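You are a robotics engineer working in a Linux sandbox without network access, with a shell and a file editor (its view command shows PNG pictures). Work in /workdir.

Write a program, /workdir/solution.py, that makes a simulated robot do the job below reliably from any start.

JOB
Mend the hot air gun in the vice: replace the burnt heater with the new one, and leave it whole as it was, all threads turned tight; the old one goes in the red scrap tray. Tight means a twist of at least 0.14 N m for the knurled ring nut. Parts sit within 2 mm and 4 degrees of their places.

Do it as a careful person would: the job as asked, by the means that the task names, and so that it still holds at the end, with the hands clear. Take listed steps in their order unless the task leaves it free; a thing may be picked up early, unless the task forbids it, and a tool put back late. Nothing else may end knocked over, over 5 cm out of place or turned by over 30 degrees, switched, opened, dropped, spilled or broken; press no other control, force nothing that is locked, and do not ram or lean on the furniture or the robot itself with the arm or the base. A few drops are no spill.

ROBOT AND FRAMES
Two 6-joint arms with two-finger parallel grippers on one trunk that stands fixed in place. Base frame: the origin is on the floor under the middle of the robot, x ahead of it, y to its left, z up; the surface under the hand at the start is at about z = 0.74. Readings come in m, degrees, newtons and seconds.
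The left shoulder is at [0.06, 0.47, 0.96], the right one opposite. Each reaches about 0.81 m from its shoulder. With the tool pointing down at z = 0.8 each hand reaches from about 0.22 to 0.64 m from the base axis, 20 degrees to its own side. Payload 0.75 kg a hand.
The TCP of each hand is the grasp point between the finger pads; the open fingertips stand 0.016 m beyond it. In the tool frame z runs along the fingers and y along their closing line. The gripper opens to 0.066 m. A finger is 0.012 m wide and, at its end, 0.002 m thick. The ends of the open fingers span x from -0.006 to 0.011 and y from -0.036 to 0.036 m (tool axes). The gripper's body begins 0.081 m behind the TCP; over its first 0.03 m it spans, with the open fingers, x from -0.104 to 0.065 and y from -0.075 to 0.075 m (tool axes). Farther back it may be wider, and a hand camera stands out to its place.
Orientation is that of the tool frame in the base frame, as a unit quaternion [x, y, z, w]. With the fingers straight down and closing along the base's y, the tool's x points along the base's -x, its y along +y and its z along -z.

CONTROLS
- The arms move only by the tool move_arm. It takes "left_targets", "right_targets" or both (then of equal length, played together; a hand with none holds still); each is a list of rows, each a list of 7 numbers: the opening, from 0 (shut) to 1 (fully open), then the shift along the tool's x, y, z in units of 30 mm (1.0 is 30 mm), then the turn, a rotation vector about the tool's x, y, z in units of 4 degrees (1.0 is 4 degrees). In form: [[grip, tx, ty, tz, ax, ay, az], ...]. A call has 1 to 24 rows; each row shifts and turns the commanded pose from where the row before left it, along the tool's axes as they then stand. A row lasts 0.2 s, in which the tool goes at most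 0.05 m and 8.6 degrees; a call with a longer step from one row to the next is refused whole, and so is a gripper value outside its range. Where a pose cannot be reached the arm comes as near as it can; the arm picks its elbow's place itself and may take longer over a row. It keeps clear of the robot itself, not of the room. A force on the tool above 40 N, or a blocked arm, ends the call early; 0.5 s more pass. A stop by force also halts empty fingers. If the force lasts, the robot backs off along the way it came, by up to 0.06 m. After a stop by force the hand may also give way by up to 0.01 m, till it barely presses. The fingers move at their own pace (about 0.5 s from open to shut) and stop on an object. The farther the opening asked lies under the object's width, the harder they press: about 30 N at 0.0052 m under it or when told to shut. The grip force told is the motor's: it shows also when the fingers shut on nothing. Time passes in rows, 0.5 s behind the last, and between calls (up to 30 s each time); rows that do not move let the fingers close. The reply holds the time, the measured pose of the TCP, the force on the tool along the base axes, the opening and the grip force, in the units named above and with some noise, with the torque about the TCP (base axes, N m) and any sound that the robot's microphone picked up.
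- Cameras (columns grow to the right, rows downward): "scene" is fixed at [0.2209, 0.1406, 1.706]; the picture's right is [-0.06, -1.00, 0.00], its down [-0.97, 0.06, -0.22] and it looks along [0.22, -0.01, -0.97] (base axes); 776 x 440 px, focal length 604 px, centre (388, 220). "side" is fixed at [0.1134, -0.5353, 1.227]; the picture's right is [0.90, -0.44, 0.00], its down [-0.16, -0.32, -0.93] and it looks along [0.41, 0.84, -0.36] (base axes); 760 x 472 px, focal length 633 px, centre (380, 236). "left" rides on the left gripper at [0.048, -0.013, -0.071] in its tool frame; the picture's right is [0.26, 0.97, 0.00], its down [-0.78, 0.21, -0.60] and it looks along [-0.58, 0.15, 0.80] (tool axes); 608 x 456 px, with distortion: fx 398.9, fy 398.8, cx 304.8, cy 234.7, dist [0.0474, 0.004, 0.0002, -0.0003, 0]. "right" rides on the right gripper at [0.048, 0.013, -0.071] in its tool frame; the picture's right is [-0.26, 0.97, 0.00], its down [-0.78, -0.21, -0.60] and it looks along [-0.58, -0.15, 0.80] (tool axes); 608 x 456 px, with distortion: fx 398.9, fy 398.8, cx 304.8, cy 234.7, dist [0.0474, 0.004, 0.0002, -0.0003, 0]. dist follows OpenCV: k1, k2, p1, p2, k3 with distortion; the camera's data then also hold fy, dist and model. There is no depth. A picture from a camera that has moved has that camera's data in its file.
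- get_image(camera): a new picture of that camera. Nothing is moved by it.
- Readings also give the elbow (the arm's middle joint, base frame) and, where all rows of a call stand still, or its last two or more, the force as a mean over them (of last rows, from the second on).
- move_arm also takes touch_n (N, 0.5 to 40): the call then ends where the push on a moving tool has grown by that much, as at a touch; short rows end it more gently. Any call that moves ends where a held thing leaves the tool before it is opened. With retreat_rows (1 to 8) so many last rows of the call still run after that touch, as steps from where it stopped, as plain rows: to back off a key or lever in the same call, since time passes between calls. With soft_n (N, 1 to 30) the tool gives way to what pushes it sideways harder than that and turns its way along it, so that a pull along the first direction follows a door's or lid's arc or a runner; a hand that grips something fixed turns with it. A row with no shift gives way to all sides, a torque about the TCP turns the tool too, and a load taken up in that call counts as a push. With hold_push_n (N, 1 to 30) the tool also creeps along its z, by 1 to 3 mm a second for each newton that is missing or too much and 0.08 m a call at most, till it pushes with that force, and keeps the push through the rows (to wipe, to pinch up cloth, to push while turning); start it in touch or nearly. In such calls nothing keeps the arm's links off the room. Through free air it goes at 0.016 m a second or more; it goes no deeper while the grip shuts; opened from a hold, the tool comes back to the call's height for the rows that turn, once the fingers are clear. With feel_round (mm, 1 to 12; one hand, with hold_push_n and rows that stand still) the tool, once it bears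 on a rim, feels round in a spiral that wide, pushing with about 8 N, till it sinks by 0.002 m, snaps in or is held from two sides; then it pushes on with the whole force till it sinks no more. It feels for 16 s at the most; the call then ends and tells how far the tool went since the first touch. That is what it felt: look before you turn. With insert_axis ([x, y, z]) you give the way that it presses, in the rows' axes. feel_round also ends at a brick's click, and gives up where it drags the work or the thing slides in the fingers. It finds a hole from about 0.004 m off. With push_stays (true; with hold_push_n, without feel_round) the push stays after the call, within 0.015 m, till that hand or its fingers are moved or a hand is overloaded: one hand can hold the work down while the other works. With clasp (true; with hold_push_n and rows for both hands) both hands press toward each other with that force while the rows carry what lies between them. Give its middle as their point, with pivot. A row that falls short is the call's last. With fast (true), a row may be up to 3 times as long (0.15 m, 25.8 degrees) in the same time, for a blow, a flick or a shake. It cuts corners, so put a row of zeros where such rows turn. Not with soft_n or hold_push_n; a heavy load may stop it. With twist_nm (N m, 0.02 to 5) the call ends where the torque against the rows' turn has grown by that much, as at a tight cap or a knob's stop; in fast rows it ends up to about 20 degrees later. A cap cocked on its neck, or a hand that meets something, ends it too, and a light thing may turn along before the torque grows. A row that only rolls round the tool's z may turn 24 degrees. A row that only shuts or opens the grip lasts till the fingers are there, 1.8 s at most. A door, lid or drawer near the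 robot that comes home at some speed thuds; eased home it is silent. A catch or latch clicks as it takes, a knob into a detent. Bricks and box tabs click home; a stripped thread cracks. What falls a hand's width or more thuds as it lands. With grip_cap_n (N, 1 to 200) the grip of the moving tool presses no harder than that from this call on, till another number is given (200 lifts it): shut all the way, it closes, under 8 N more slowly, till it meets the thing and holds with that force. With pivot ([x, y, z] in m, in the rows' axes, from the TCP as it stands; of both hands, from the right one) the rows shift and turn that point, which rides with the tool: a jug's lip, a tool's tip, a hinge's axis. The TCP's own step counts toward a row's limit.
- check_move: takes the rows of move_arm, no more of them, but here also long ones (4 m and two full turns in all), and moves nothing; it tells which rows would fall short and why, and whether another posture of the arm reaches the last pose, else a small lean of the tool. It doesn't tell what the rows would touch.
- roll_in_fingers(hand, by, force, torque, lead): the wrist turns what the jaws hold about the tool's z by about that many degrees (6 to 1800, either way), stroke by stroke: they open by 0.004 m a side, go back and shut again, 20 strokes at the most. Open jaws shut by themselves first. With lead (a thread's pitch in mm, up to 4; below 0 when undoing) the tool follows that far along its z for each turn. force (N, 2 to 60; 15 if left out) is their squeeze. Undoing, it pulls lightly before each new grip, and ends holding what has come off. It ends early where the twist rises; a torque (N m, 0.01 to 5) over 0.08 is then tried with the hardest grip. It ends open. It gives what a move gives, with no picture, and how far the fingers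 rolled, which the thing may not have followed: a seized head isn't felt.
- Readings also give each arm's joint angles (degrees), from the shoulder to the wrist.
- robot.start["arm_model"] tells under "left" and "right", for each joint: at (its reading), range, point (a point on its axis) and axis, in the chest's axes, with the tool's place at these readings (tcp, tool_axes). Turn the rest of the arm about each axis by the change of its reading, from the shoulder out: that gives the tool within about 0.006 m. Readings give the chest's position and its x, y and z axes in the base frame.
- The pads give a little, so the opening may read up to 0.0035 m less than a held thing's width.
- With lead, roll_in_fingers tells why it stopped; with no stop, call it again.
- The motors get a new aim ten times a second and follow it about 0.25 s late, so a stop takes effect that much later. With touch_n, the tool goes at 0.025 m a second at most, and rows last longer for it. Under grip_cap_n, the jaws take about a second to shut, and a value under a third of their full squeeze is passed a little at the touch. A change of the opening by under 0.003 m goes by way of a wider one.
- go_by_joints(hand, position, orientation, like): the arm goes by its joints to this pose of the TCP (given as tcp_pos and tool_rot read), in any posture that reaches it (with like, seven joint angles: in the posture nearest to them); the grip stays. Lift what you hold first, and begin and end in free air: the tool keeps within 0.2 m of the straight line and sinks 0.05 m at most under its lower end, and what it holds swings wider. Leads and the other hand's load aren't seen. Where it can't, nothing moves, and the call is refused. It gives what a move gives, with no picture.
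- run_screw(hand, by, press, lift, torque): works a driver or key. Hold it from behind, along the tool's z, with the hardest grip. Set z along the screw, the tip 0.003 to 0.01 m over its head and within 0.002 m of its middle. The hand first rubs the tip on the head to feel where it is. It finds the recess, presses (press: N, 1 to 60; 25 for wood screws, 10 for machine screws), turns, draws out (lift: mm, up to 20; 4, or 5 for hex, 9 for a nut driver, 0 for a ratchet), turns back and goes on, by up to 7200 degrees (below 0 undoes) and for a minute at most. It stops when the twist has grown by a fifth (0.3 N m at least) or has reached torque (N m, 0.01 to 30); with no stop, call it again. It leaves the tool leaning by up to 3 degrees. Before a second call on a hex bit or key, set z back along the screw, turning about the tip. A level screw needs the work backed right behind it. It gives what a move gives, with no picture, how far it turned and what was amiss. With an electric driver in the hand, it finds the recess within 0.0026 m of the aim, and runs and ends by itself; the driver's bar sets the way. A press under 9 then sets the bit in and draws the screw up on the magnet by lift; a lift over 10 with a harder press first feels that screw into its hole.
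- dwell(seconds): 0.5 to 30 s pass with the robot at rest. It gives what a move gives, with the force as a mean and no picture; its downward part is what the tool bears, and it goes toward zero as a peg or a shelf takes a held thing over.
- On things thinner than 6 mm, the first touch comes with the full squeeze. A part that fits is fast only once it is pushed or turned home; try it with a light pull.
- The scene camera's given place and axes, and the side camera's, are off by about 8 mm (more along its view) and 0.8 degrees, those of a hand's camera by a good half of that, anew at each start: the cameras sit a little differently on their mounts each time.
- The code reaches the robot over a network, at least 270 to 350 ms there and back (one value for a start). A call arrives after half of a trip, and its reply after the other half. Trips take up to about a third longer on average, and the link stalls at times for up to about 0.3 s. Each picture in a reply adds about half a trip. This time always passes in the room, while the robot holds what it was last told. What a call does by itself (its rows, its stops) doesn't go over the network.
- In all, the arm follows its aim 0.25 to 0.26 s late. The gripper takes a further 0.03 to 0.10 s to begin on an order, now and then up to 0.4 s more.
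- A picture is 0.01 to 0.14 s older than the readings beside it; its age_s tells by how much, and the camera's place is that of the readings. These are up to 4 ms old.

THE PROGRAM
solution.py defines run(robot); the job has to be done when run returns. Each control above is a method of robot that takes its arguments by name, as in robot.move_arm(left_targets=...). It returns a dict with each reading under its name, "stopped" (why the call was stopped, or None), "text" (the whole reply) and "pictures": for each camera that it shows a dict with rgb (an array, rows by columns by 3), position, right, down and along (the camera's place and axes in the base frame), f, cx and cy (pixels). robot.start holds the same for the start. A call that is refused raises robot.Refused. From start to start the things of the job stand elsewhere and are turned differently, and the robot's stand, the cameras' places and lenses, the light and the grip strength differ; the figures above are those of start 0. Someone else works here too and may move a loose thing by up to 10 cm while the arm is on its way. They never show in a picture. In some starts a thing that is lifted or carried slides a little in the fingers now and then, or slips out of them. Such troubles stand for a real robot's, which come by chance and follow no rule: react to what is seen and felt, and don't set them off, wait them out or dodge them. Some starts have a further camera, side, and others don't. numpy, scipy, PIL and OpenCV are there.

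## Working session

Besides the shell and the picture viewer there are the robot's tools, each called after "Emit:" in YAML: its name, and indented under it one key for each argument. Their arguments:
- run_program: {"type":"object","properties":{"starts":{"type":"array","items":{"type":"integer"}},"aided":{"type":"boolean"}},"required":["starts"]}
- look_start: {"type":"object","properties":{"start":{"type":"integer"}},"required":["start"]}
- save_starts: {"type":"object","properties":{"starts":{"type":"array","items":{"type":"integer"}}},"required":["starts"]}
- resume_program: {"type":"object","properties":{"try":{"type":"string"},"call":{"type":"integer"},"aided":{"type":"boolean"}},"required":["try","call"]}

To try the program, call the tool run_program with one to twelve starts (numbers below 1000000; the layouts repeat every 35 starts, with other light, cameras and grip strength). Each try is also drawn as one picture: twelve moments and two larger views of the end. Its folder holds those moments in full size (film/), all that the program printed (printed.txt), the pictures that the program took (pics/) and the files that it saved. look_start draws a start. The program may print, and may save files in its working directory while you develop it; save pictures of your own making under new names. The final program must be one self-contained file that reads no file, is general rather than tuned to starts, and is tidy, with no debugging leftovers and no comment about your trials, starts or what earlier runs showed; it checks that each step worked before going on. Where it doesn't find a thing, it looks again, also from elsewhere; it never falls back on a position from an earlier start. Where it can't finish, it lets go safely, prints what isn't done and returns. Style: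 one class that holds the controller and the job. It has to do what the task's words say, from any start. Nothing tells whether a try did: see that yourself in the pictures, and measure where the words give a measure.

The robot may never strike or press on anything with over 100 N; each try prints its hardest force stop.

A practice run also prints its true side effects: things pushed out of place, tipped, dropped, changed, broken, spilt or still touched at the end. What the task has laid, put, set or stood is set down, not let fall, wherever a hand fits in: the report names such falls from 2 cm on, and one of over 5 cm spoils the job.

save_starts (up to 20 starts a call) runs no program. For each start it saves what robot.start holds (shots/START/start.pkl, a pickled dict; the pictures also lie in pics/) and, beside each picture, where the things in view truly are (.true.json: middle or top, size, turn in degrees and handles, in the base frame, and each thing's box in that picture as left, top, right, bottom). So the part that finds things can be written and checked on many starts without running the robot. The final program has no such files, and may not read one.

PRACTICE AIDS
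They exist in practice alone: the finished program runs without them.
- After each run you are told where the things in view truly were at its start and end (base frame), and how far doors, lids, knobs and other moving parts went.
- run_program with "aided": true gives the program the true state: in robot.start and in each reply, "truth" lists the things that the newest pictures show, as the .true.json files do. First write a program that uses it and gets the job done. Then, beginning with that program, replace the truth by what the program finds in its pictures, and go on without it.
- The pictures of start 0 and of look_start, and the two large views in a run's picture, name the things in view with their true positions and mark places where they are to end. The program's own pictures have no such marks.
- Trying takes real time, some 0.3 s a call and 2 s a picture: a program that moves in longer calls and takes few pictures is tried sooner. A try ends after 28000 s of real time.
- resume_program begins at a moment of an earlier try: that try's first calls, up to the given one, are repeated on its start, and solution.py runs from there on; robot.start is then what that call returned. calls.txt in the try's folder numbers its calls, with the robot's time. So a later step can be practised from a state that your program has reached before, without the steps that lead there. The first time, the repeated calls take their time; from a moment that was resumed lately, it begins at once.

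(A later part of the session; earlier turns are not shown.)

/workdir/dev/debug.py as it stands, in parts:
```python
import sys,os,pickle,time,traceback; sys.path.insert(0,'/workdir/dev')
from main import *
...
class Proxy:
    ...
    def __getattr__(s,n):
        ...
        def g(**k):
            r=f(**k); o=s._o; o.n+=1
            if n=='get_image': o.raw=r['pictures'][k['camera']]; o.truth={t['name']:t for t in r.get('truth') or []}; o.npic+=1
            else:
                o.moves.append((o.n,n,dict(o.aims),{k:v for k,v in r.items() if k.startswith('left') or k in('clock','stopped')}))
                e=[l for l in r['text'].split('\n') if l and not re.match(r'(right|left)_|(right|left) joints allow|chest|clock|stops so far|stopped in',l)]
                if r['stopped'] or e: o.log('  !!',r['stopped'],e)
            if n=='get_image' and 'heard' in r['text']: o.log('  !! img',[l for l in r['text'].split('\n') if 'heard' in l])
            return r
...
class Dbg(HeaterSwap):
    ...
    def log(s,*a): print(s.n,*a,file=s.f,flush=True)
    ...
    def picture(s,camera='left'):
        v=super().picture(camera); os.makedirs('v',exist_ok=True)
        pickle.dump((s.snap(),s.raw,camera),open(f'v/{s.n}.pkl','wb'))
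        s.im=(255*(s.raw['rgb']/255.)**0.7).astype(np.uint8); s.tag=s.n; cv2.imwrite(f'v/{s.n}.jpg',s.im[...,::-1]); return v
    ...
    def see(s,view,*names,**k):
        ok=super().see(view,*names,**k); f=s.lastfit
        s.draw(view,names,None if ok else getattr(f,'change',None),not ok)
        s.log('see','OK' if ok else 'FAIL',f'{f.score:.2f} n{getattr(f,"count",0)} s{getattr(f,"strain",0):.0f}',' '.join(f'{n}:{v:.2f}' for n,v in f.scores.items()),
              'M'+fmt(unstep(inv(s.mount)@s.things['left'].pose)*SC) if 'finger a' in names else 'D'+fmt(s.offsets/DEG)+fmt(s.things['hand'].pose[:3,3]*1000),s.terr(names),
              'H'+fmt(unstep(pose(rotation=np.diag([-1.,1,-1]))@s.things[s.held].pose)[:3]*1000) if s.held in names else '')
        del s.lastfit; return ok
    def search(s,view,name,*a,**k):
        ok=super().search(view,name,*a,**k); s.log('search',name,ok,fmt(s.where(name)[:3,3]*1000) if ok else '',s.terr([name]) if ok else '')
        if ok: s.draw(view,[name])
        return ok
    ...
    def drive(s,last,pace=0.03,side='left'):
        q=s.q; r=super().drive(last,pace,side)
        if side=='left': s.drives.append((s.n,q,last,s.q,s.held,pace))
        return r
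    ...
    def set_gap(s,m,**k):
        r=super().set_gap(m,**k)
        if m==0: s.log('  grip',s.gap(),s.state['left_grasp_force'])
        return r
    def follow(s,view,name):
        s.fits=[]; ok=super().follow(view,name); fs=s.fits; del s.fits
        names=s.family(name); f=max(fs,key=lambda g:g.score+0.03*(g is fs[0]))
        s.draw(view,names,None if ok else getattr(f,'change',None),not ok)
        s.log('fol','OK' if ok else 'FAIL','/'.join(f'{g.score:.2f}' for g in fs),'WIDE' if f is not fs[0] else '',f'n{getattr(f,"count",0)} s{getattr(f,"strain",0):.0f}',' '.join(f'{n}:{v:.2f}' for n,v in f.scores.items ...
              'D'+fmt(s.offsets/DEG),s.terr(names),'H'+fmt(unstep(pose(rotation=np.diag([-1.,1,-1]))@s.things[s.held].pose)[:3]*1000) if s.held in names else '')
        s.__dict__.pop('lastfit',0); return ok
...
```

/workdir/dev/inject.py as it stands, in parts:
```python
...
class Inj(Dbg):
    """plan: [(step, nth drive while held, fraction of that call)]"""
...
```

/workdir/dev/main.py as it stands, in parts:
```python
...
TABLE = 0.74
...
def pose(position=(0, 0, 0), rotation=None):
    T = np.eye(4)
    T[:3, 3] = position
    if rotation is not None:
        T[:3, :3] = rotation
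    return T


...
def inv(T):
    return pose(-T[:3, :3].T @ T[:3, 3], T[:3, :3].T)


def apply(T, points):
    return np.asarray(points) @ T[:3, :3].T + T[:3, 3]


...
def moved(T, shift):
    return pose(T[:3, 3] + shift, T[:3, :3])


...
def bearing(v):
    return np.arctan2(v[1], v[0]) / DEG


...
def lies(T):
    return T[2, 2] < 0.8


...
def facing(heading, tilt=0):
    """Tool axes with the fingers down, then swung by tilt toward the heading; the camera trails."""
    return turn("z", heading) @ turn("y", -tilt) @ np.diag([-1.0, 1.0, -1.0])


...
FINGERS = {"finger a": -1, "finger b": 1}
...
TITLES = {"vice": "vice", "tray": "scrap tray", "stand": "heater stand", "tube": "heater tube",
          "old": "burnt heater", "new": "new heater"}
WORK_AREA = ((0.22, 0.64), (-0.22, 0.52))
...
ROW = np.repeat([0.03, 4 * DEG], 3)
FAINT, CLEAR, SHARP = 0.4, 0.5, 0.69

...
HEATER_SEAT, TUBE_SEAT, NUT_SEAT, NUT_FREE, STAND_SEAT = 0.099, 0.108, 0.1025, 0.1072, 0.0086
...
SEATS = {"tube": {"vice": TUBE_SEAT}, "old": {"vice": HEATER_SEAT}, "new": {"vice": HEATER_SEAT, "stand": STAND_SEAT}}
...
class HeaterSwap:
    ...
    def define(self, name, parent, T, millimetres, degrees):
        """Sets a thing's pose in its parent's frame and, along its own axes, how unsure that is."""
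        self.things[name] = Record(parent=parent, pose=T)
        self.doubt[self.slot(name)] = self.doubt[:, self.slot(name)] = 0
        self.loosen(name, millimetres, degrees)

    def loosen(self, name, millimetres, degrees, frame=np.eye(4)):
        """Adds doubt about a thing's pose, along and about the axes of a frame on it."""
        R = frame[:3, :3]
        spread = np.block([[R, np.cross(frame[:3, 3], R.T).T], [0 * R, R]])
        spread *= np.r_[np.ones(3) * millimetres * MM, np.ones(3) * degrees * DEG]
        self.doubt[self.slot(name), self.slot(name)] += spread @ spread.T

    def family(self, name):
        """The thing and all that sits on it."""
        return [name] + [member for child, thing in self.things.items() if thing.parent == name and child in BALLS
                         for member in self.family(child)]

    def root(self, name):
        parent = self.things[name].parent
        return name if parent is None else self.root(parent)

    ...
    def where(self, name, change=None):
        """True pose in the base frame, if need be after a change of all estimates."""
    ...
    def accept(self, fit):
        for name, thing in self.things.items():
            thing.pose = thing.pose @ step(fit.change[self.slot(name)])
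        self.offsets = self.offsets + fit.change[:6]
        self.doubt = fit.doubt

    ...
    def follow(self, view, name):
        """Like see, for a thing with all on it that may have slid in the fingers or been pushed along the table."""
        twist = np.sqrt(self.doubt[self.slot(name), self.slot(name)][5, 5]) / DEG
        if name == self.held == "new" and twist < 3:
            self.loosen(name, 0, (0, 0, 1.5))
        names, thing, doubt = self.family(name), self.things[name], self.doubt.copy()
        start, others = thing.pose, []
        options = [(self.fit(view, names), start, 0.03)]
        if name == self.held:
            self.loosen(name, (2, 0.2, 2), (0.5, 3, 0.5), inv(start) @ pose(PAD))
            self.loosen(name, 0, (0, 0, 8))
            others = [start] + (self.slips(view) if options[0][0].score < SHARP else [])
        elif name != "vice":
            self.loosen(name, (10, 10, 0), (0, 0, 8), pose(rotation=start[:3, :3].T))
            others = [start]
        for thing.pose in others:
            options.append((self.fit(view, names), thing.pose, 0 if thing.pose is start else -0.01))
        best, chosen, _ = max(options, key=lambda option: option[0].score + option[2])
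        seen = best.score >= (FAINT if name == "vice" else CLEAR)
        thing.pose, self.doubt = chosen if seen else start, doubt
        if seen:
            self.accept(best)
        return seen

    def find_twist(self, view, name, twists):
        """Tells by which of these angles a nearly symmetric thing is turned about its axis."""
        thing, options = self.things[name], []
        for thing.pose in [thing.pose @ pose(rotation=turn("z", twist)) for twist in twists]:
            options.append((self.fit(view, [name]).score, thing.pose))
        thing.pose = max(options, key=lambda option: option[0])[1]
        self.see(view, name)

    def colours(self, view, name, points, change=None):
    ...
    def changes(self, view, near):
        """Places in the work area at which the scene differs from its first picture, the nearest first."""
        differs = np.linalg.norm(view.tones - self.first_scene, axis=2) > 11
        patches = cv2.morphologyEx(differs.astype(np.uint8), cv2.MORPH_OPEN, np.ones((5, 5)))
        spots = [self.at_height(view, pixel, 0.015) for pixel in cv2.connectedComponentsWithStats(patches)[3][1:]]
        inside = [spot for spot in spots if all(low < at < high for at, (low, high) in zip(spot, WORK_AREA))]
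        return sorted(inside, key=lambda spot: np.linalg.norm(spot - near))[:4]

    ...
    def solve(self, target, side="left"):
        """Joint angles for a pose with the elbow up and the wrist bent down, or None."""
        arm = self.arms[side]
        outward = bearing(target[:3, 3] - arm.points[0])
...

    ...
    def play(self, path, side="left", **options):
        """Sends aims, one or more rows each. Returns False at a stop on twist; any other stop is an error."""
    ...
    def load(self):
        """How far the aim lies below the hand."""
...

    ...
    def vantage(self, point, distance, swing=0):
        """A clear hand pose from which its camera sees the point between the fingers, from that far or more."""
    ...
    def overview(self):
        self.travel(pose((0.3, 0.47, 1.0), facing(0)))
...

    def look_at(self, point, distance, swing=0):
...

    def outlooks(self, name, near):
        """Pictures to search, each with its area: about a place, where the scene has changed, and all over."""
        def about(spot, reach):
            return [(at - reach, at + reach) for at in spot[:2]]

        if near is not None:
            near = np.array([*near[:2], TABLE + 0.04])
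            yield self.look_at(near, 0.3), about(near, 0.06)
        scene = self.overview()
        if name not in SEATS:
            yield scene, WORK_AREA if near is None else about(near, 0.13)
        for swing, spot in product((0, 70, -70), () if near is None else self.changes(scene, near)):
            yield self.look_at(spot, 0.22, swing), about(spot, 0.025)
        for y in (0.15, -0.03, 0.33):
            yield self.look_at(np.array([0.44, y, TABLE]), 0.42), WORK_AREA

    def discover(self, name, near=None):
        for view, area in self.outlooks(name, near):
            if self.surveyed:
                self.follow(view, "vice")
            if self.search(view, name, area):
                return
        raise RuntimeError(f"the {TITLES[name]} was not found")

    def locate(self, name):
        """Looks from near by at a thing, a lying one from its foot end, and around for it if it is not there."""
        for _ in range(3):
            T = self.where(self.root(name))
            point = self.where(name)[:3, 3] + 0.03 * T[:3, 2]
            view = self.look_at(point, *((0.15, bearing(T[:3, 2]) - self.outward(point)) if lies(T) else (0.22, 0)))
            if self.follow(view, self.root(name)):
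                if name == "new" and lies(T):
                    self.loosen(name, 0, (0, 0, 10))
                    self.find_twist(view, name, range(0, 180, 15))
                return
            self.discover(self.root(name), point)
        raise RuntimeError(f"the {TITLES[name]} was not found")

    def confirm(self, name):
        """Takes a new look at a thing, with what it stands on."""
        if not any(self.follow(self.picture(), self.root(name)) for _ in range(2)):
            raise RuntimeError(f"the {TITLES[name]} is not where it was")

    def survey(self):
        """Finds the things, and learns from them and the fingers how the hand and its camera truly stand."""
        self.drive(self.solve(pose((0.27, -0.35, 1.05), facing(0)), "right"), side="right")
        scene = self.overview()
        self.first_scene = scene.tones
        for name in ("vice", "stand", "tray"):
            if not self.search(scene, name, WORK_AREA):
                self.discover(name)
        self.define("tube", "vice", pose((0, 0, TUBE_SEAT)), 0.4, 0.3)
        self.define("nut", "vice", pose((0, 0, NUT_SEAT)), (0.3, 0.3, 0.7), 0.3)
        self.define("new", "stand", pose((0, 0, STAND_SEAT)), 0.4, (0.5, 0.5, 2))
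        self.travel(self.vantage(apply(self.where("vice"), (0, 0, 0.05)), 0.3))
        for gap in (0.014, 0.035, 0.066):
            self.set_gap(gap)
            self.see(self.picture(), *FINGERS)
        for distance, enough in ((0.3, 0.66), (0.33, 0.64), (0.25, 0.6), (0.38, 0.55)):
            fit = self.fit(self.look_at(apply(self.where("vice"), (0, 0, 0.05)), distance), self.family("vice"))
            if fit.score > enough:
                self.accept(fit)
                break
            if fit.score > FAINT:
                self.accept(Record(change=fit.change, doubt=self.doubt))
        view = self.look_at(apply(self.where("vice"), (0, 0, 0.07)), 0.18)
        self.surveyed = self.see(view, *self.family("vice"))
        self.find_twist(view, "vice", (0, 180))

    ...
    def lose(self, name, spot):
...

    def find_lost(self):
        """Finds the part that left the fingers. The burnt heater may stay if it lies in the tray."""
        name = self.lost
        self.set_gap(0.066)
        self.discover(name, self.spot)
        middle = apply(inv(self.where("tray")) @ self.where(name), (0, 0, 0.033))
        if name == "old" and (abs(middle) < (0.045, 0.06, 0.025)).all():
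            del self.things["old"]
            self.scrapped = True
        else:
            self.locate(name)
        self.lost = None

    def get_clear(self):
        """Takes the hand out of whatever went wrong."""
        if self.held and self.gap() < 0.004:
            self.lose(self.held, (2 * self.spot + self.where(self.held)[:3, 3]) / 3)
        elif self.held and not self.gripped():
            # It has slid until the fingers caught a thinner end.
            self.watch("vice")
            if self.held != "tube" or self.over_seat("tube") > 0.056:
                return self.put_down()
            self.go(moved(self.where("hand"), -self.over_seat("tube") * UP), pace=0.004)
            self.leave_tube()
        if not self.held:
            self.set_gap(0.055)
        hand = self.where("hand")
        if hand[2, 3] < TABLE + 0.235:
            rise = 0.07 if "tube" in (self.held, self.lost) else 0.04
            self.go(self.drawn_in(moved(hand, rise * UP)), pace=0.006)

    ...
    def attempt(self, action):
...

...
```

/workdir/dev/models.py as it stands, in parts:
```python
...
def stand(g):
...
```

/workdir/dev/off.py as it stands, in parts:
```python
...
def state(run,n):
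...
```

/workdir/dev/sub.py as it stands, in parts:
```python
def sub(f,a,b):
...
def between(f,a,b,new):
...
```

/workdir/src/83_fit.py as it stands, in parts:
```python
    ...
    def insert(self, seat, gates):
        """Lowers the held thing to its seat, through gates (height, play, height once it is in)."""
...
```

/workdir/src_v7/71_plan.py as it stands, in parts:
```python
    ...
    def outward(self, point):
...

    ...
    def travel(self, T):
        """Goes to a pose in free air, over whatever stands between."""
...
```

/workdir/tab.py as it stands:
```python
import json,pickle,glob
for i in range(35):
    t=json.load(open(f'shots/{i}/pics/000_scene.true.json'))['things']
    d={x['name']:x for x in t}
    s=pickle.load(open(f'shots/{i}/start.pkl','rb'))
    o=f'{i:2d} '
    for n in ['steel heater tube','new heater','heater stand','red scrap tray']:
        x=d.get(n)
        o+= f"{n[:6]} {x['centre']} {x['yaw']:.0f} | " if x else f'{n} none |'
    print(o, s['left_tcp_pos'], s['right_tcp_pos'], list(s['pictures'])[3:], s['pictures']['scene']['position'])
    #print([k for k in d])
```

```bash
cd /workdir; cp -r src src_v8; cat > /tmp/e.py <<'E'
import sys; sys.path.insert(0,'dev')
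from sub import *
between('80','    def outlooks(','    def confirm(','''    def outlooks(self, name, near):
        """Pictures to search, each with its area: about a place, where the scene has changed, and all over."""
        def about(spot, reach):
            return [(at - reach, at + reach) for at in spot[:2]]

        if near is not None:
            near = np.array([*near[:2], TABLE + 0.04])
            yield self.look_at(near, 0.3), about(near, 0.06)
            scene = self.overview()
            if name not in SEATS:
                yield scene, about(near, 0.13)
            for swing, spot in product((0, 70, -70), self.changes(scene, near)):
                yield self.look_at(spot, 0.22, swing), about(spot, 0.025)
        for (x, distance, swing), y in product(((0.44, 0.42, 0), (0.5, 0.36, 35)), (0.15, -0.03, 0.33)):
            yield self.look_at(np.array([x, y, TABLE]), distance, swing), WORK_AREA

    def discover(self, name, near, check):
        """Searches picture after picture until the thing is found and the check bears that out."""
        for view, area in self.outlooks(name, near):
            if self.surveyed:
                self.follow(view, "vice")
            if self.search(view, name, area) and check():
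                return
        raise RuntimeError(f"the {TITLES[name]} was not found")

    def inspect(self, name):
        """Tells whether a look from near by shows a thing; one that lies is seen from its foot end."""
        T = self.where(self.root(name))
        point = self.where(name)[:3, 3] + 0.03 * T[:3, 2]
        view = self.look_at(point, *((0.15, bearing(T[:3, 2]) - self.outward(point)) if lies(T) else (0.22, 0)))
        seen = self.follow(view, self.root(name))
        if seen and name == "new" and lies(T):
            self.loosen(name, 0, (0, 0, 10))
            self.find_twist(view, name, range(0, 180, 15))
        return seen

    def locate(self, name):
        if not self.inspect(name):
            self.discover(self.root(name), self.where(name)[:3, 3], lambda: self.inspect(name))

''')
between('80','    def survey(',None,'''    def inspect_gun(self):
        """Tells whether the gun shows, and learns from it and the fingers how the hand and its camera truly stand."""
        self.define("tube", "vice", pose((0, 0, TUBE_SEAT)), 0.4, 0.3)
        self.define("nut", "vice", pose((0, 0, NUT_SEAT)), (0.3, 0.3, 0.7), 0.3)
        self.travel(self.vantage(apply(self.where("vice"), (0, 0, 0.05)), 0.3))
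        for gap in (0.014, 0.035, 0.066):
            self.set_gap(gap)
            self.see(self.picture(), *FINGERS)
        for distance, enough in ((0.3, 0.66), (0.33, 0.64), (0.25, 0.6), (0.38, 0.55)):
            fit = self.fit(self.look_at(apply(self.where("vice"), (0, 0, 0.05)), distance), self.family("vice"))
            if fit.score > enough:
                self.accept(fit)
                view = self.look_at(apply(self.where("vice"), (0, 0, 0.07)), 0.18)
                return self.see(view, *self.family("vice")) and self.find_twist(view, "vice", (0, 180))
            if fit.score > FAINT:
                self.accept(Record(change=fit.change, doubt=self.doubt))
        return False

    def inspect_stand(self):
        self.define("new", "stand", pose((0, 0, STAND_SEAT)), 0.4, (0.5, 0.5, 2))
        return self.inspect("new")

    def survey(self):
        """Finds the things with the scene camera, or else with the hand's, and makes sure of each from near by."""
        self.drive(self.solve(pose((0.27, -0.35, 1.05), facing(0)), "right"), side="right")
        scene = self.overview()
        self.first_scene = scene.tones
        checks = {"vice": self.inspect_gun, "stand": self.inspect_stand, "tray": lambda: self.inspect("tray")}
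        found = [name for name in checks if self.search(scene, name, WORK_AREA)]
        for name, check in checks.items():
            if not (name in found and check()):
                self.discover(name, None, check)
        self.surveyed = True
''')
sub('61','''        thing.pose = max(options, key=lambda option: option[0])[1]
        self.see(view, name)
''','''        thing.pose = max(options, key=lambda option: option[0])[1]
        return self.see(view, name)
''')
sub('61','best.score >= (FAINT if name == "vice" else CLEAR)','best.score >= {"vice": FAINT, "tray": PLAIN}.get(name, CLEAR)')
sub('50','FAINT, CLEAR, SHARP = 0.4, 0.5, 0.69','FAINT, CLEAR, PLAIN, SHARP = 0.4, 0.5, 0.57, 0.69')
between('84','    def find_lost(','    def get_clear(','''    def find_lost(self):
        """Finds the part that left the fingers. The burnt heater may stay if it lies in the tray."""
        def in_tray():
            middle = apply(inv(self.where("tray")) @ self.where(name), (0, 0, 0.033))
            return name == "old" and (abs(middle) < (0.045, 0.06, 0.025)).all()

        name = self.lost
        self.set_gap(0.066)
        self.discover(name, self.spot, lambda: in_tray() or self.inspect(name))
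        if in_tray():
            del self.things["old"]
            self.scrapped = True
        self.lost = None

''')
E
python3 /tmp/e.py; sed -i "s/'(right|left)_|(right|left) joints allow|chest/'(right|left)_|(right|left) joints allow|head|chest/" dev/debug.py; python3 dev/build.py; cat src/71_plan.py | head -120; cat src/83_fit.py
```

```text
    def carried(self, name):
        return self.held is not None and name in self.family(self.held)

    def obstacles(self, spare=()):
        return np.vstack([(0, 0, 0, 0)] + [np.c_[apply(self.where(name), balls[:, :3]), balls[:, 3]]
                                           for name, balls in BALLS.items()
                                           if name in self.things and name not in spare and not self.carried(name)])

    def clearance(self, poses, spare=()):
        """Least room between the hand with its load, at any of these poses, and the table or a thing."""
        balls, half = self.obstacles(spare), self.gap() / 2
        boxes = np.r_[GRIPPER, [((-0.025, -half - 0.035, -0.081), (0.03, half + 0.035, -0.03)),
                                ((-0.012, -half - 0.012, -0.03), (0.015, half + 0.012, -0.005)),
                                ((-0.004, -half - 0.005, -0.005), (0.011, half + 0.005, 0.016))]]
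        load = [(apply(inv(self.where("hand")) @ self.where(name), own[:, :3]), own[:, 3])
                for name, own in BALLS.items() if name in self.things and self.carried(name)]
        room = 1.0
        for T in poses:
            centres = apply(inv(T), balls[:, :3])[:, None]
            outside = np.linalg.norm(centres - np.clip(centres, boxes[:, 0], boxes[:, 1]), axis=2)
            lowest = T[2, 3] + (boxes[:-2] * T[2, :3]).min(1).sum(1)
            room = min(room, (outside - balls[:, 3:]).min(), lowest.min() - TABLE)
            for points, radii in load:
                room = min(room, (np.linalg.norm(centres - points, axis=2) - radii - balls[:, 3:]).min())
        return room

    def outward(self, point):
        return bearing(point - self.arms["left"].points[0])

    def inward(self, T):
        return -turn("z", self.outward(T[:3, 3]))[:, 0]

    def reachable(self, T, bend):
        return self.posture(T, bend) is not None

    def drawn_in(self, T):
        """The pose, shifted toward the shoulder as far as it takes to reach it."""
        tried = (moved(T, self.inward(T) * distance) for distance in np.arange(0, 0.3, 0.01))
        return next((near for near in tried if self.reachable(near, 15)), T)

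    def sweep(self, stops):
        """Poses that the hand passes on its way through these."""
        arm, poses = self.arms["left"], []
        a, first = self.where("hand")[:3, 3], self.q
        for b, last in ((stop[:3, 3], self.need_posture(stop)) for stop in stops):
            poses += [pose(a + share * (b - a), forward(arm, first + share * (last - first) + self.offsets)[0][:3, :3])
                      for share in np.linspace(0.1, 1, 16)]
            a, first = b, last
        return poses

    def travel(self, T):
        """Goes to a pose in free air, over whatever stands between."""
        here = self.where("hand")
        wanted = min(0.02, 0.8 * self.clearance([here, T]))
        swings = self.held and here[:3, 2] @ T[:3, 2] < 0.5
        best, best_room = [T], -1.0
        for level in np.r_[TABLE + 0.09 if swings else 0, max(here[2, 3], T[2, 3]) + np.arange(0, 0.2, 0.02)]:
            raised = [self.drawn_in(moved(end, UP * (level - end[2, 3]))) for end in (here, T) if level > end[2, 3]]
            stops = raised + [T]
            room = self.clearance(self.sweep(stops)) if all(self.reachable(stop, 5) for stop in stops) else -1.0
            if room > best_room:
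                best, best_room = stops, room
            if best_room >= wanted:
                break
        for stop in best:
            self.go(stop)

    def awkwardness(self, poses, spare=()):
        """A cost for poses with a stretched elbow, a straight wrist or little room; infinite if one cannot be taken."""
        postures = [self.posture(T, 10) for T in poses]
        if any(q is None for q in postures):
            return np.inf
        elbow, wrist = np.min(postures, 0)[[2, 4]] / DEG
        room = self.clearance(poses, spare) / MM
        return 0.6 * max(50 - elbow, 0) + 0.6 * max(25 - wrist, 0) + 2 * max(14 - room, 0) if room > 3 else np.inf
    # ------------------------------------------------------------ putting together

    def guide(self, seat, height, tolerance, stride, most=0.008):
        """Steers the held thing over its seat by the camera as it sinks to a height. Tells whether it got there."""
        lowest, idle = np.inf, 0
        while True:
            self.watch("vice")
            off = self.where(self.held)[:3, 3] - seat()[:3, 3]
            above, aside = off[2] - height, np.linalg.norm(off[:2])
            if above < lowest - 0.5 * MM:
                lowest, idle = above, 0
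            if idle > 4 or above < -5 * MM or above < 1.2 * MM and aside < tolerance * (1 + idle / 6):
                return above < 1.2 * MM
            idle += 1
            self.nudge(moved(self.bringing(seat()), off[2] * UP), np.clip(above, -1 * MM, stride), most)

    def insert(self, seat, gates):
        """Lowers the held thing to its seat, through gates (height, play, height once it is in)."""
        self.travel(self.bringing(moved(seat(), (gates[0][0] + 0.025) * UP)))
        self.watch("vice")
        self.go(self.bringing(moved(seat(), (gates[0][0] + 0.01) * UP)), pace=0.004)
        for height, play, inside in gates:
            self.guide(seat, height + 0.003, play, 0.005)
            # A slanting hand drifts forward as it pushes, so it aims a little short.
            idling, hand = self.load(), self.where("hand")
            way, short = turn("z", heading_of(hand)), 1.5 * (1 - hand[2, 2] ** 2)
            for x, y, twist in DITHERS[:8 if self.held == "tube" else None]:
                def aside():
                    return moved(seat(), way @ (x - short, y, 0) * MM) @ pose(rotation=turn("z", twist))
                if self.load() > idling:
                    self.nudge(self.where("hand"), idling - 0.003 - self.load())
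                    self.guide(aside, height + 0.003, play, 0)
                if self.guide(aside, inside, 0.003, 0.003, idling + 0.012):
                    break
            else:
                raise RuntimeError(f"the {TITLES[self.held]} did not go into its seat")

    def press(self, depths, until=lambda: False):
        """Pushes straight down, harder step by step, and lets up again."""
        q, idling = self.q, min(self.load(), 0)
        for depth in depths:
            self.play([self.loaded(q, idling + depth - less) for less in (0.003, 0, 0, 0)])
            if until():
                break
        self.play([self.loaded(self.q, idling + less) for less in (0.006, 0.003, 0)])

    def socket_pose(self, R, height=0.0):
        """Where the heater belongs, turned the way that is nearest to R."""
        seat = self.where("vice") @ pose((0, 0, HEATER_SEAT + height))
        return seat if seat[:3, 0] @ R[:, 0] > 0 else seat @ pose(rotation=turn("z", 180))

    def fit_new(self):
        def at_socket(T):
            start = self.where("new")
            return [self.socket_pose(start[:3, :3], height) @ inv(start) @ T for height in (0, 0.035)]

        def effort(R):
            poses = [self.bringing(self.socket_pose(R, height)) for height in (0.035, 0.015)]
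            swing = wrap(heading_of(poses[0]) - self.outward(poses[0][:3, 3]))
            clear = poses[0][2, 2] < -0.4 and apply(inv(self.things["new"].pose), FINGERTIP)[:, 2].min() > 0.016
            return self.awkwardness(poses, ["vice"]) + abs(swing) if clear else np.inf

        if self.on_gun("new") and self.over_seat("new") < 0.004:
            self.grasp("new")
        else:
            self.take("new", 0.03, at_socket)
            R = min((self.where("vice")[:3, :3] @ turn("z", yaw) for yaw in (0, 180)), key=effort)
            if effort(R) == np.inf:
                return self.put_down()
            self.insert(lambda: self.socket_pose(R), [(0.007, 0.55 * MM, 0.0015)])
        steep = self.where("hand")[2, 2] < -0.9
        if not self.snapped:
            self.press(np.arange(0.01, 0.032 if steep else 0.016, 0.004), lambda: self.snapped)
        self.release("vice")
        self.follow(self.picture(), "vice")
        self.back_off()

    def over_gun(self, T, height):
        """The hand's pose over the gun, facing outward, if it holds the tube as it would at T."""
        seat, tube = apply(self.where("vice"), (0, 0, TUBE_SEAT + height)), self.where("tube")
        R = turn("z", self.outward(seat) - heading_of(T))
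        return pose(seat, R @ tube[:3, :3]) @ inv(tube) @ T

    def refit_tube(self):
        self.take("tube", 0.03, lambda T: [self.over_gun(T, height) for height in (0, 0.09)])
        R = self.upright(np.zeros(3), self.outward(self.where("vice")[:3, 3]))[:3, :3]
        self.insert(lambda: pose(apply(self.where("vice"), (0, 0, TUBE_SEAT)), R),
                    [(0.0625, 1.2 * MM, 0.056), (0.0085, 0.7 * MM, 0)])
        self.press([0.01])
        self.leave_tube()

    def leave_tube(self):
        self.release("vice")
        self.define("nut", "tube", pose((0, 0, NUT_FREE - TUBE_SEAT)), (0.4, 0.4, 1.5), 1)
        self.follow(self.picture(), "vice")
```

```bash
cd /workdir; cat > /tmp/e.py <<'E'
import sys; sys.path.insert(0,'dev')
from sub import *
between('80','    def locate(','    def confirm(','''    def locate(self, name):
        """Makes sure of a thing's place. If it has gone from there, what it stood in is looked for first."""
        root, spot = self.root(name), self.where(name)[:3, 3]
        if self.inspect(name):
            return
        if root != name:
            self.lose(name, spot)
        self.discover(root, spot, lambda: self.inspect(root))
        if self.lost:
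            self.spot = self.where(root)[:3, 3]
            self.find_lost()

''')
sub('80','''            if self.surveyed:
                self.follow(view, "vice")''','''            if name != "vice":
                self.follow(view, "vice")''')
E
python3 /tmp/e.py; python3 dev/build.py; cat dev/inject.py; cat src/81_nut.py | head -30; grep -n "locate(" src/*.py
```

```text
from debug import *
import glob
class Inj(Dbg):
    """plan: [(step, nth drive while held, fraction of that call)]"""
    plan=[]; until=None
    def next_step(s):
        f=super().next_step(); s.cur=f.__name__ if f else None; s.nd=0
        if s.plan and s.plan[0][0]==s.cur and isinstance(s.plan[0][1],str) and len(s.plan[0])==3:
            _,name,(dx,dy,a)=s.plan[0]; s.plan=s.plan[1:]; t=s.things[name]
            t.pose=moved(t.pose,(dx,dy,0))@pose(rotation=turn('z',a)); s.log('  INJECT shift',name); return f
        if s.until and not s.plan and s.cur in s.until: return None
        return f
    def drive(s,last,pace=0.03,side='left'):
        if s.held and side=='left':
            if s.plan and s.plan[0][:2]==(s.cur,s.nd):
                frac=s.plan[0][2]; s.plan=s.plan[1:]; r=s.robot; mv=r.move_arm
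                def m(**k):
                    del r.move_arm; rows=k['left_targets']; i=min(int(frac*len(rows)),len(rows)-3)
                    for j in (i,i+1): rows[j][0]=0.55
                    s.log('  INJECT drop row',i,'of',len(rows)); return mv(**k)
                r.move_arm=m
            s.nd+=1
        return super().drive(last,pace,side)
    def set_gap(s,m,**k):
        if m==0 and s.plan and s.plan[0]==(s.cur,'miss'):
            s.plan=s.plan[1:]; s.log('  INJECT miss'); return super().set_gap(0.03)
        return super().set_gap(m,**k)
    def snap(s,*a): return {k:v for k,v in super().snap(*a).items() if k not in('plan','until')}
def auto(robot,table):
    """table: {(run, call): (plan, until)} or {start: (plan, until)}"""
    st=robot.start
    for key,(plan,until) in table.items():
        if isinstance(key,int):
            if st['clock']>0: continue
            s0=pickle.load(open(f'/workdir/shots/{key%35}/start.pkl','rb'))
            if np.linalg.norm(np.subtract(s0['left_tcp_pos'],st['left_tcp_pos']))>.003: continue
            res=None
        else:
            ck=pickle.load(open(f'/workdir/runs/{key[0]}/ck_{key[1]}.pkl','rb'))['state']
            if not(0<=st['clock']-ck['clock']+.01<8 and np.linalg.norm(np.subtract(ck['left_tcp_pos'],st['left_tcp_pos']))<.002): continue
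            res=(key[0],f'ck_{key[1]}')
        Inj.plan,Inj.until=plan,until; return play(robot,resume=res,cls=Inj)
    print('no entry'); return play(robot,cls=Inj) if st['clock']==0 else None
    # ------------------------------------------------------------ the ring nut

    def nut_pose(self, wrist=0):
        """Fingertips on the upper half of the nut, with the last joint at about that angle."""
        point = apply(self.where("nut"), (0, 0, NUT_HEIGHT + 0.0085))
        for tilt in range(12):
            T = pose(point, facing(self.outward(point), tilt) @ turn("z", -wrist))
            if self.reachable(T, 14):
                return T
        raise RuntimeError("the ring nut is out of reach")

    def roll(self, degrees, pace=20, rest=0, **options):
        """Turns the hand about its own axis; above 0 is anticlockwise from above."""
        n = int(abs(degrees) / pace) + 1
        return self.play([self.aims["left"] @ pose(rotation=turn("z", -degrees * min(k / n, 1)))
                          for k in range(1, n + rest + 1)], **options)

    def wrist(self):
        return self.q[5] / DEG

    def off_centre(self):
        return np.linalg.norm((self.where("hand") - self.nut_pose())[:2, 3])

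    def reach_nut(self):
        if not self.on_gun("nut"):
            self.define("nut", "vice", pose((0, 0, NUT_FREE)), (0.4, 0.4, 1.5), 1)
        T = self.nut_pose()
        self.set_gap(0.066)
        self.travel(self.drawn_in(moved(T, 0.05 * T[:3, 0] + 0.03 * UP)))
        self.confirm("vice")
src/80_find.py:57:    def locate(self, name):
src/82_carry.py:79:                self.locate(name)
src/82_carry.py:176:            self.locate("tray")
```

```bash
cd /workdir; python3 tab.py | cut -c1-150 | head -40
```

```text
 0 steel  [0.455, 0.105, 0.891] -90 | new he [0.421, -0.043, 0.782] -74 | heater [0.421, -0.043, 0.753] -74 | red sc [0.465, 0.275, 0.754] -87 |  [0.3
 1 steel  [0.505, 0.155, 0.891] -90 | new he [0.46, -0.002, 0.782] -75 | heater [0.46, -0.002, 0.753] -75 | red sc [0.515, 0.325, 0.754] -87 |  [0.368
 2 steel  [0.405, 0.155, 0.891] -90 | new he [0.412, 0.004, 0.782] -90 | heater [0.412, 0.004, 0.753] -90 | red sc [0.415, 0.325, 0.754] -87 |  [0.357
 3 steel  [0.455, 0.105, 0.891] -90 | new he [0.446, -0.063, 0.782] -89 | heater [0.446, -0.063, 0.753] -89 | red sc [0.465, 0.275, 0.754] -87 |  [0.2
 4 steel  [0.405, 0.155, 0.891] -90 | new he [0.382, 0.01, 0.782] -124 | heater [0.382, 0.01, 0.753] -124 | red sc [0.415, 0.325, 0.754] -87 |  [0.355
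 5 steel  [0.505, 0.155, 0.891] -90 | new he [0.47, 0.02, 0.782] -115 | heater [0.47, 0.02, 0.753] -115 | red sc [0.515, 0.325, 0.754] -87 |  [0.3296,
 6 steel  [0.405, 0.155, 0.891] -90 | new he [0.382, -0.013, 0.782] -71 | heater [0.382, -0.013, 0.753] -71 | red sc [0.415, 0.325, 0.754] -87 |  [0.2
 7 steel  [0.455, 0.105, 0.891] -90 | new he [0.415, -0.047, 0.782] -103 | heater [0.415, -0.047, 0.753] -103 | red sc [0.465, 0.275, 0.754] -87 |  [0
 8 steel  [0.455, 0.105, 0.891] -90 | new he [0.354, -0.021, 0.782] -90 | heater [0.354, -0.021, 0.753] -90 | red sc [0.465, 0.275, 0.754] -87 |  [0.3
 9 steel  [0.455, 0.105, 0.891] -90 | new he [0.406, -0.074, 0.782] -87 | heater [0.406, -0.074, 0.753] -87 | red sc [0.465, 0.275, 0.754] -87 |  [0.3
10 steel  [0.405, 0.105, 0.891] -90 | new he [0.325, -0.03, 0.782] -124 | heater [0.325, -0.03, 0.753] -124 | red sc [0.415, 0.275, 0.754] -87 |  [0.2
11 steel  [0.455, 0.105, 0.891] -90 | new he [0.498, -0.026, 0.782] -91 | heater [0.498, -0.026, 0.753] -91 | red sc [0.465, 0.275, 0.754] -87 |  [0.3
12 steel  [0.405, 0.105, 0.891] -90 | new he [0.312, -0.032, 0.782] -124 | heater [0.312, -0.032, 0.753] -124 | red sc [0.415, 0.275, 0.754] -87 |  [0
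13 steel  [0.455, 0.105, 0.891] -90 | new he [0.448, -0.049, 0.782] -85 | heater [0.448, -0.049, 0.753] -85 | red sc [0.465, 0.275, 0.754] -87 |  [0.2
14 steel  [0.505, 0.105, 0.891] -90 | new he [0.477, -0.049, 0.782] -89 | heater [0.477, -0.049, 0.753] -89 | red scrap tray none | [0.279, 0.2195, 1.
15 steel  [0.455, 0.105, 0.891] -90 | new he [0.438, -0.047, 0.782] -58 | heater [0.438, -0.047, 0.753] -58 | red sc [0.465, 0.275, 0.754] -87 |  [0.3
16 steel  [0.455, 0.105, 0.891] -90 | new he [0.357, -0.054, 0.782] -122 | heater [0.357, -0.054, 0.753] -122 | red sc [0.465, 0.275, 0.754] -87 |  [0
17 steel  [0.455, 0.105, 0.891] -90 | new he [0.56, -0.063, 0.782] -77 | heater [0.56, -0.063, 0.753] -77 | red sc [0.465, 0.275, 0.754] -87 |  [0.277
18 steel  [0.405, 0.155, 0.891] -90 | new he [0.357, 0.038, 0.782] -79 | heater [0.357, 0.038, 0.753] -79 | red sc [0.415, 0.325, 0.754] -87 |  [0.31,
19 steel  [0.405, 0.105, 0.891] -90 | new he [0.33, 0.001, 0.782] -122 | heater [0.33, 0.001, 0.753] -122 | red sc [0.415, 0.275, 0.754] -87 |  [0.349
20 steel  [0.455, 0.105, 0.891] -90 | new he [0.395, -0.067, 0.782] -79 | heater [0.395, -0.067, 0.753] -79 | red sc [0.465, 0.275, 0.754] -87 |  [0.3
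21 steel  [0.455, 0.155, 0.891] -90 | new he [0.375, 0.029, 0.782] -91 | heater [0.375, 0.029, 0.753] -91 | red sc [0.465, 0.325, 0.754] -87 |  [0.364
22 steel  [0.405, 0.205, 0.891] -90 | new he [0.375, 0.037, 0.782] -103 | heater [0.375, 0.037, 0.753] -103 | red sc [0.415, 0.375, 0.754] -87 |  [0.2
23 steel  [0.505, 0.155, 0.891] -90 | new he [0.45, 0.011, 0.782] -69 | heater [0.45, 0.011, 0.753] -69 | red sc [0.515, 0.325, 0.754] -87 |  [0.3311,
24 steel  [0.505, 0.105, 0.891] -90 | new he [0.405, 0.032, 0.782] -112 | heater [0.405, 0.032, 0.753] -112 | red sc [0.515, 0.275, 0.754] -87 |  [0.2
25 steel  [0.455, 0.105, 0.891] -90 | new he [0.432, -0.039, 0.782] -100 | heater [0.432, -0.039, 0.753] -100 | red sc [0.465, 0.275, 0.754] -87 |  [0
26 steel  [0.505, 0.155, 0.891] -90 | new he [0.439, 0.015, 0.782] -123 | heater [0.439, 0.015, 0.753] -123 | red sc [0.515, 0.325, 0.754] -87 |  [0.2
27 steel  [0.455, 0.105, 0.891] -90 | new he [0.44, -0.081, 0.782] -89 | heater [0.44, -0.081, 0.753] -89 | red sc [0.465, 0.275, 0.754] -87 |  [0.286
28 steel  [0.455, 0.105, 0.891] -90 | new he [0.365, -0.065, 0.782] -81 | heater [0.365, -0.065, 0.753] -81 | red sc [0.465, 0.275, 0.754] -87 |  [0.3
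29 steel  [0.405, 0.105, 0.891] -90 | new he [0.348, -0.009, 0.782] -116 | heater [0.348, -0.009, 0.753] -116 | red sc [0.415, 0.275, 0.754] -87 |  [0
30 steel  [0.455, 0.105, 0.891] -90 | new he [0.46, 0.001, 0.782] -98 | heater [0.46, 0.001, 0.753] -98 | red sc [0.465, 0.275, 0.754] -87 |  [0.3093,
31 steel  [0.455, 0.105, 0.891] -90 | new he [0.476, -0.017, 0.782] -85 | heater [0.476, -0.017, 0.753] -85 | red sc [0.465, 0.275, 0.754] -87 |  [0.2
32 steel  [0.405, 0.105, 0.891] -90 | new he [0.393, -0.015, 0.782] -69 | heater [0.393, -0.015, 0.753] -69 | red sc [0.415, 0.275, 0.754] -87 |  [0.3
33 steel  [0.405, 0.105, 0.891] -90 | new he [0.353, -0.026, 0.782] -112 | heater [0.353, -0.026, 0.753] -112 | red sc [0.415, 0.275, 0.754] -87 |  [0
34 steel  [0.455, 0.105, 0.891] -90 | new he [0.372, -0.031, 0.782] -86 | heater [0.372, -0.031, 0.753] -86 | red sc [0.465, 0.275, 0.754] -87 |  [0.3
```

```bash
cd /workdir; cat > solution.py <<'E'
import sys; sys.path.insert(0,'/workdir/dev')
from inject import *
def layout(robot):
    for k in range(35):
        s0=pickle.load(open(f'/workdir/shots/{k}/start.pkl','rb'))
        if np.linalg.norm(np.subtract(s0['left_tcp_pos'],robot.start['left_tcp_pos']))<.003: return k
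class Blind(Inj):
    def search(s,view,name,*a):
        return False if view.camera=='scene' else super().search(view,name,*a)
class False_(Inj):
    def search(s,view,name,*a):
        ok=super().search(view,name,*a)
        if ok and view.camera=='scene' and not s.surveyed:
            t=s.things[name]; t.pose=moved(t.pose,{'vice':(-.1,.2,0),'stand':(.08,-.15,0),'tray':(-.15,-.4,0)}[name])
        return ok
def run(robot):
    k=layout(robot)
    if k==17: return play(robot)
    if k==8:
        Inj.plan,Inj.until=[('fit_new','stand',(.05,-.06,20))],['refit_tube']; return play(robot,cls=Inj)
    play(robot,cls=False_ if k==22 else Blind,steps=[lambda J:J.attempt(J.survey),lambda J:J.log(J.surveyed,J.state['clock'])])
E
```

```text
(no output)
```

Emit:
run_program:
  starts: [227,8,22,12,26]
  aided: true

```text
start 227: the program ran to its end; ended at 92 s after 24 calls; force stops 0; side effects: none; picture: runs/041_start227/film.png
truly, at the start (base frame, m): steel heater tube middle [0.455, 0.105, 0.891], turned -90.0 degrees; new heater middle [0.56, -0.063, 0.782], turned -77.0 degrees; knurled ring nut middle [0.455, 0.105, 0.85], turned -90.0 degrees; scrap top [0.465, 0.275, 0.744], turned -87.0 degrees; earpiece middle [0.373, -0.163, 0.754], turned -95.0 degrees; wide camera middle [0.433, -0.163, 0.755], turned -98.0 degrees; main camera middle [0.373, -0.225, 0.755], turned -84.0 degrees; main board middle [0.433, -0.221, 0.754], turned -87.0 degrees; main board cover middle [0.505, -0.195, 0.752], turned -93.0 degrees; small parts board middle [0.445, -0.225, 0.746], turned -90.0 degrees; heater stand middle [0.56, -0.063, 0.753], turned -77.0 degrees; front camera middle [0.373, -0.283, 0.754], turned -86.0 degrees; copper shield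 can middle [0.433, -0.283, 0.752], turned -94.0 degrees; red scrap tray middle [0.465, 0.275, 0.754], turned -87.0 degrees; hot air gun leaflet middle [0.668, 0.216, 0.873], turned -93.0 degrees
truly, at the end (base frame, m): steel heater tube middle [0.455, 0.105, 0.891], turned -90.0 degrees; new heater middle [0.56, -0.063, 0.782], turned -77.0 degrees; knurled ring nut middle [0.455, 0.105, 0.85], turned -90.0 degrees; scrap top [0.465, 0.275, 0.744], turned -87.0 degrees; red scrap tray middle [0.465, 0.275, 0.754], turned -87.0 degrees; hot air gun leaflet middle [0.668, 0.216, 0.873], turned -93.0 degrees; front camera middle [0.373, -0.283, 0.754], turned -86.0 degrees; main camera middle [0.373, -0.225, 0.755], turned -84.0 degrees; copper shield can middle [0.433, -0.283, 0.752], turned -94.0 degrees; main board middle [0.433, -0.221, 0.754], turned -87.0 degrees; earpiece middle [0.373, -0.163, 0.754], turned -95.0 degrees; empty phone frame middle [0.465, -0.45, 0.754], turned -90.0 degrees; small parts board middle [0.445, -0.225, 0.746], turned -90.0 degrees; vibration motor middle [0.505, -0.275, 0.754], turned -90.0 degrees; wide camera middle [0.433, -0.163, 0.755], turned -98.0 degrees; heater stand middle [0.56, -0.063, 0.753], turned -77.0 degrees

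start 8: the program ran to its end; ended at 320 s after 138 calls; force stops 0; side effects: none; picture: runs/041_start8/film.png
truly, at the start (base frame, m): steel heater tube middle [0.455, 0.105, 0.891], turned -90.0 degrees; new heater middle [0.354, -0.021, 0.782], turned -90.0 degrees; knurled ring nut middle [0.455, 0.105, 0.85], turned -90.0 degrees; scrap top [0.465, 0.275, 0.744], turned -87.0 degrees; heater stand middle [0.354, -0.021, 0.753], turned -90.0 degrees; earpiece middle [0.373, -0.163, 0.754], turned -95.0 degrees; wide camera middle [0.433, -0.163, 0.755], turned -98.0 degrees; main camera middle [0.373, -0.225, 0.755], turned -84.0 degrees; main board middle [0.433, -0.221, 0.754], turned -87.0 degrees; red scrap tray middle [0.465, 0.275, 0.754], turned -87.0 degrees; small parts board middle [0.445, -0.225, 0.746], turned -90.0 degrees; front camera middle [0.373, -0.283, 0.754], turned -86.0 degrees; main board cover middle [0.505, -0.195, 0.752], turned -93.0 degrees
truly, at the end (base frame, m): steel heater tube middle [0.347, 0.185, 0.783], turned -89.0 degrees; new heater middle [0.455, 0.105, 0.871], turned -90.0 degrees; knurled ring nut middle [0.347, 0.185, 0.747], turned 106.0 degrees; burnt heater middle [0.459, 0.277, 0.753], turned -178.0 degrees; scrap top [0.465, 0.275, 0.744], turned -87.0 degrees; front camera middle [0.373, -0.283, 0.754], turned -86.0 degrees; red scrap tray middle [0.465, 0.275, 0.754], turned -87.0 degrees; main camera middle [0.373, -0.225, 0.755], turned -84.0 degrees; copper shield can middle [0.433, -0.283, 0.752], turned -94.0 degrees; main board middle [0.433, -0.221, 0.754], turned -87.0 degrees; earpiece middle [0.373, -0.163, 0.754], turned -95.0 degrees; empty phone frame middle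 [0.465, -0.45, 0.754], turned -90.0 degrees; small parts board middle [0.445, -0.225, 0.746], turned -90.0 degrees; vibration motor middle [0.505, -0.275, 0.754], turned -90.0 degrees; wide camera middle [0.433, -0.163, 0.755], turned -98.0 degrees; main board cover middle [0.505, -0.195, 0.752], turned -93.0 degrees
Done.

start 22: the program ran to its end; ended at 178 s after 51 calls; force stops 0; side effects: none; picture: runs/041_start22/film.png
truly, at the start (base frame, m): steel heater tube middle [0.405, 0.205, 0.891], turned -90.0 degrees; new heater middle [0.375, 0.037, 0.782], turned -103.0 degrees; knurled ring nut middle [0.405, 0.205, 0.85], turned -90.0 degrees; scrap top [0.415, 0.375, 0.744], turned -87.0 degrees; earpiece middle [0.323, -0.063, 0.754], turned -95.0 degrees; wide camera middle [0.383, -0.063, 0.755], turned -98.0 degrees; heater stand middle [0.375, 0.037, 0.753], turned -103.0 degrees; main camera middle [0.323, -0.125, 0.755], turned -84.0 degrees; main board middle [0.383, -0.121, 0.754], turned -87.0 degrees; small parts board middle [0.395, -0.125, 0.746], turned -90.0 degrees; front camera middle [0.323, -0.183, 0.754], turned -86.0 degrees; main board cover middle [0.455, -0.095, 0.752], turned -93.0 degrees; copper shield can middle [0.383, -0.183, 0.752], turned -94.0 degrees; vibration motor middle [0.455, -0.175, 0.754], turned -90.0 degrees; red scrap tray middle [0.415, 0.375, 0.754], turned -87.0 degrees
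truly, at the end (base frame, m): steel heater tube middle [0.405, 0.205, 0.891], turned -90.0 degrees; new heater middle [0.375, 0.037, 0.782], turned -103.0 degrees; knurled ring nut middle [0.405, 0.205, 0.85], turned -90.0 degrees; scrap top [0.415, 0.375, 0.744], turned -87.0 degrees; red scrap tray middle [0.415, 0.375, 0.754], turned -87.0 degrees; hot air gun leaflet middle [0.675, 0.267, 0.873], turned -85.0 degrees; empty phone frame middle [0.415, -0.35, 0.754], turned -90.0 degrees; front camera middle [0.323, -0.183, 0.754], turned -86.0 degrees; heater stand middle [0.375, 0.037, 0.753], turned -103.0 degrees; copper shield can middle [0.383, -0.183, 0.752], turned -94.0 degrees; main camera middle [0.323, -0.125, 0.755], turned -84.0 degrees; main board middle [0.383, -0.121, 0.754], turned -87.0 degrees; battery parts board middle [0.395, -0.575, 0.746], turned -90.0 degrees; small parts board middle [0.395, -0.125, 0.746], turned -90.0 degrees; earpiece middle [0.323, -0.063, 0.754], turned -95.0 degrees; wide camera middle [0.383, -0.063, 0.755], turned -98.0 degrees

start 12: the program ran to its end; ended at 104 s after 26 calls; force stops 0; side effects: none; picture: runs/041_start12/film.png
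truly, at the start (base frame, m): steel heater tube middle [0.405, 0.105, 0.891], turned -90.0 degrees; new heater middle [0.312, -0.032, 0.782], turned -124.0 degrees; knurled ring nut middle [0.405, 0.105, 0.85], turned -90.0 degrees; scrap top [0.415, 0.275, 0.744], turned -87.0 degrees; heater stand middle [0.312, -0.032, 0.753], turned -124.0 degrees; earpiece middle [0.323, -0.163, 0.754], turned -95.0 degrees; wide camera middle [0.383, -0.163, 0.755], turned -98.0 degrees; main board middle [0.383, -0.221, 0.754], turned -87.0 degrees; main camera middle [0.323, -0.225, 0.755], turned -84.0 degrees; main board cover middle [0.455, -0.195, 0.752], turned -93.0 degrees; red scrap tray middle [0.415, 0.275, 0.754], turned -87.0 degrees; small parts board middle [0.395, -0.225, 0.746], turned -90.0 degrees; front camera middle [0.323, -0.283, 0.754], turned -86.0 degrees; copper shield can middle [0.383, -0.283, 0.752], turned -94.0 degrees; vibration motor middle [0.455, -0.275, 0.754], turned -90.0 degrees; hot air gun leaflet middle [0.653, 0.021, 0.873], turned -84.0 degrees
truly, at the end (base frame, m): steel heater tube middle [0.405, 0.105, 0.891], turned -90.0 degrees; new heater middle [0.312, -0.032, 0.782], turned -124.0 degrees; knurled ring nut middle [0.405, 0.105, 0.85], turned -90.0 degrees; scrap top [0.415, 0.275, 0.744], turned -87.0 degrees; red scrap tray middle [0.415, 0.275, 0.754], turned -87.0 degrees; front camera middle [0.323, -0.283, 0.754], turned -86.0 degrees; main camera middle [0.323, -0.225, 0.755], turned -84.0 degrees; copper shield can middle [0.383, -0.283, 0.752], turned -94.0 degrees; heater stand middle [0.312, -0.032, 0.753], turned -124.0 degrees; main board middle [0.383, -0.221, 0.754], turned -87.0 degrees; empty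 phone frame middle [0.415, -0.45, 0.754], turned -90.0 degrees; earpiece middle [0.323, -0.163, 0.754], turned -95.0 degrees; small parts board middle [0.395, -0.225, 0.746], turned -90.0 degrees; vibration motor middle [0.455, -0.275, 0.754], turned -90.0 degrees; wide camera middle [0.383, -0.163, 0.755], turned -98.0 degrees; main board cover middle [0.455, -0.195, 0.752], turned -93.0 degrees

start 26: the program ran to its end; ended at 94 s after 24 calls; force stops 0; side effects: none; picture: runs/041_start26/film.png
truly, at the start (base frame, m): steel heater tube middle [0.505, 0.155, 0.891], turned -90.0 degrees; new heater middle [0.439, 0.015, 0.782], turned -123.0 degrees; knurled ring nut middle [0.505, 0.155, 0.85], turned -90.0 degrees; scrap top [0.515, 0.325, 0.744], turned -87.0 degrees; heater stand middle [0.439, 0.015, 0.753], turned -123.0 degrees; earpiece middle [0.423, -0.113, 0.754], turned -95.0 degrees; main camera middle [0.423, -0.175, 0.755], turned -84.0 degrees; wide camera middle [0.483, -0.113, 0.755], turned -98.0 degrees; main board middle [0.483, -0.171, 0.754], turned -87.0 degrees; front camera middle [0.423, -0.233, 0.754], turned -86.0 degrees; small parts board middle [0.495, -0.175, 0.746], turned -90.0 degrees; main board cover middle [0.555, -0.145, 0.752], turned -93.0 degrees; copper shield can middle [0.483, -0.233, 0.752], turned -94.0 degrees; vibration motor middle [0.555, -0.225, 0.754], turned -90.0 degrees; red scrap tray middle [0.515, 0.325, 0.754], turned -87.0 degrees
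truly, at the end (base frame, m): steel heater tube middle [0.505, 0.155, 0.891], turned -90.0 degrees; new heater middle [0.439, 0.015, 0.782], turned -123.0 degrees; knurled ring nut middle [0.505, 0.155, 0.85], turned -90.0 degrees; scrap top [0.515, 0.325, 0.744], turned -87.0 degrees; red scrap tray middle [0.515, 0.325, 0.754], turned -87.0 degrees; hot air gun leaflet middle [0.775, 0.249, 0.873], turned -102.0 degrees; heater stand middle [0.439, 0.015, 0.753], turned -123.0 degrees; front camera middle [0.423, -0.233, 0.754], turned -86.0 degrees; main camera middle [0.423, -0.175, 0.755], turned -84.0 degrees; copper shield can middle [0.483, -0.233, 0.752], turned -94.0 degrees; empty phone frame middle [0.515, -0.4, 0.754], turned -90.0 degrees; main board middle [0.483, -0.171, 0.754], turned -87.0 degrees; earpiece middle [0.423, -0.113, 0.754], turned -95.0 degrees; small parts board middle [0.495, -0.175, 0.746], turned -90.0 degrees; vibration motor middle [0.555, -0.225, 0.754], turned -90.0 degrees; wide camera middle [0.483, -0.113, 0.755], turned -98.0 degrees
```

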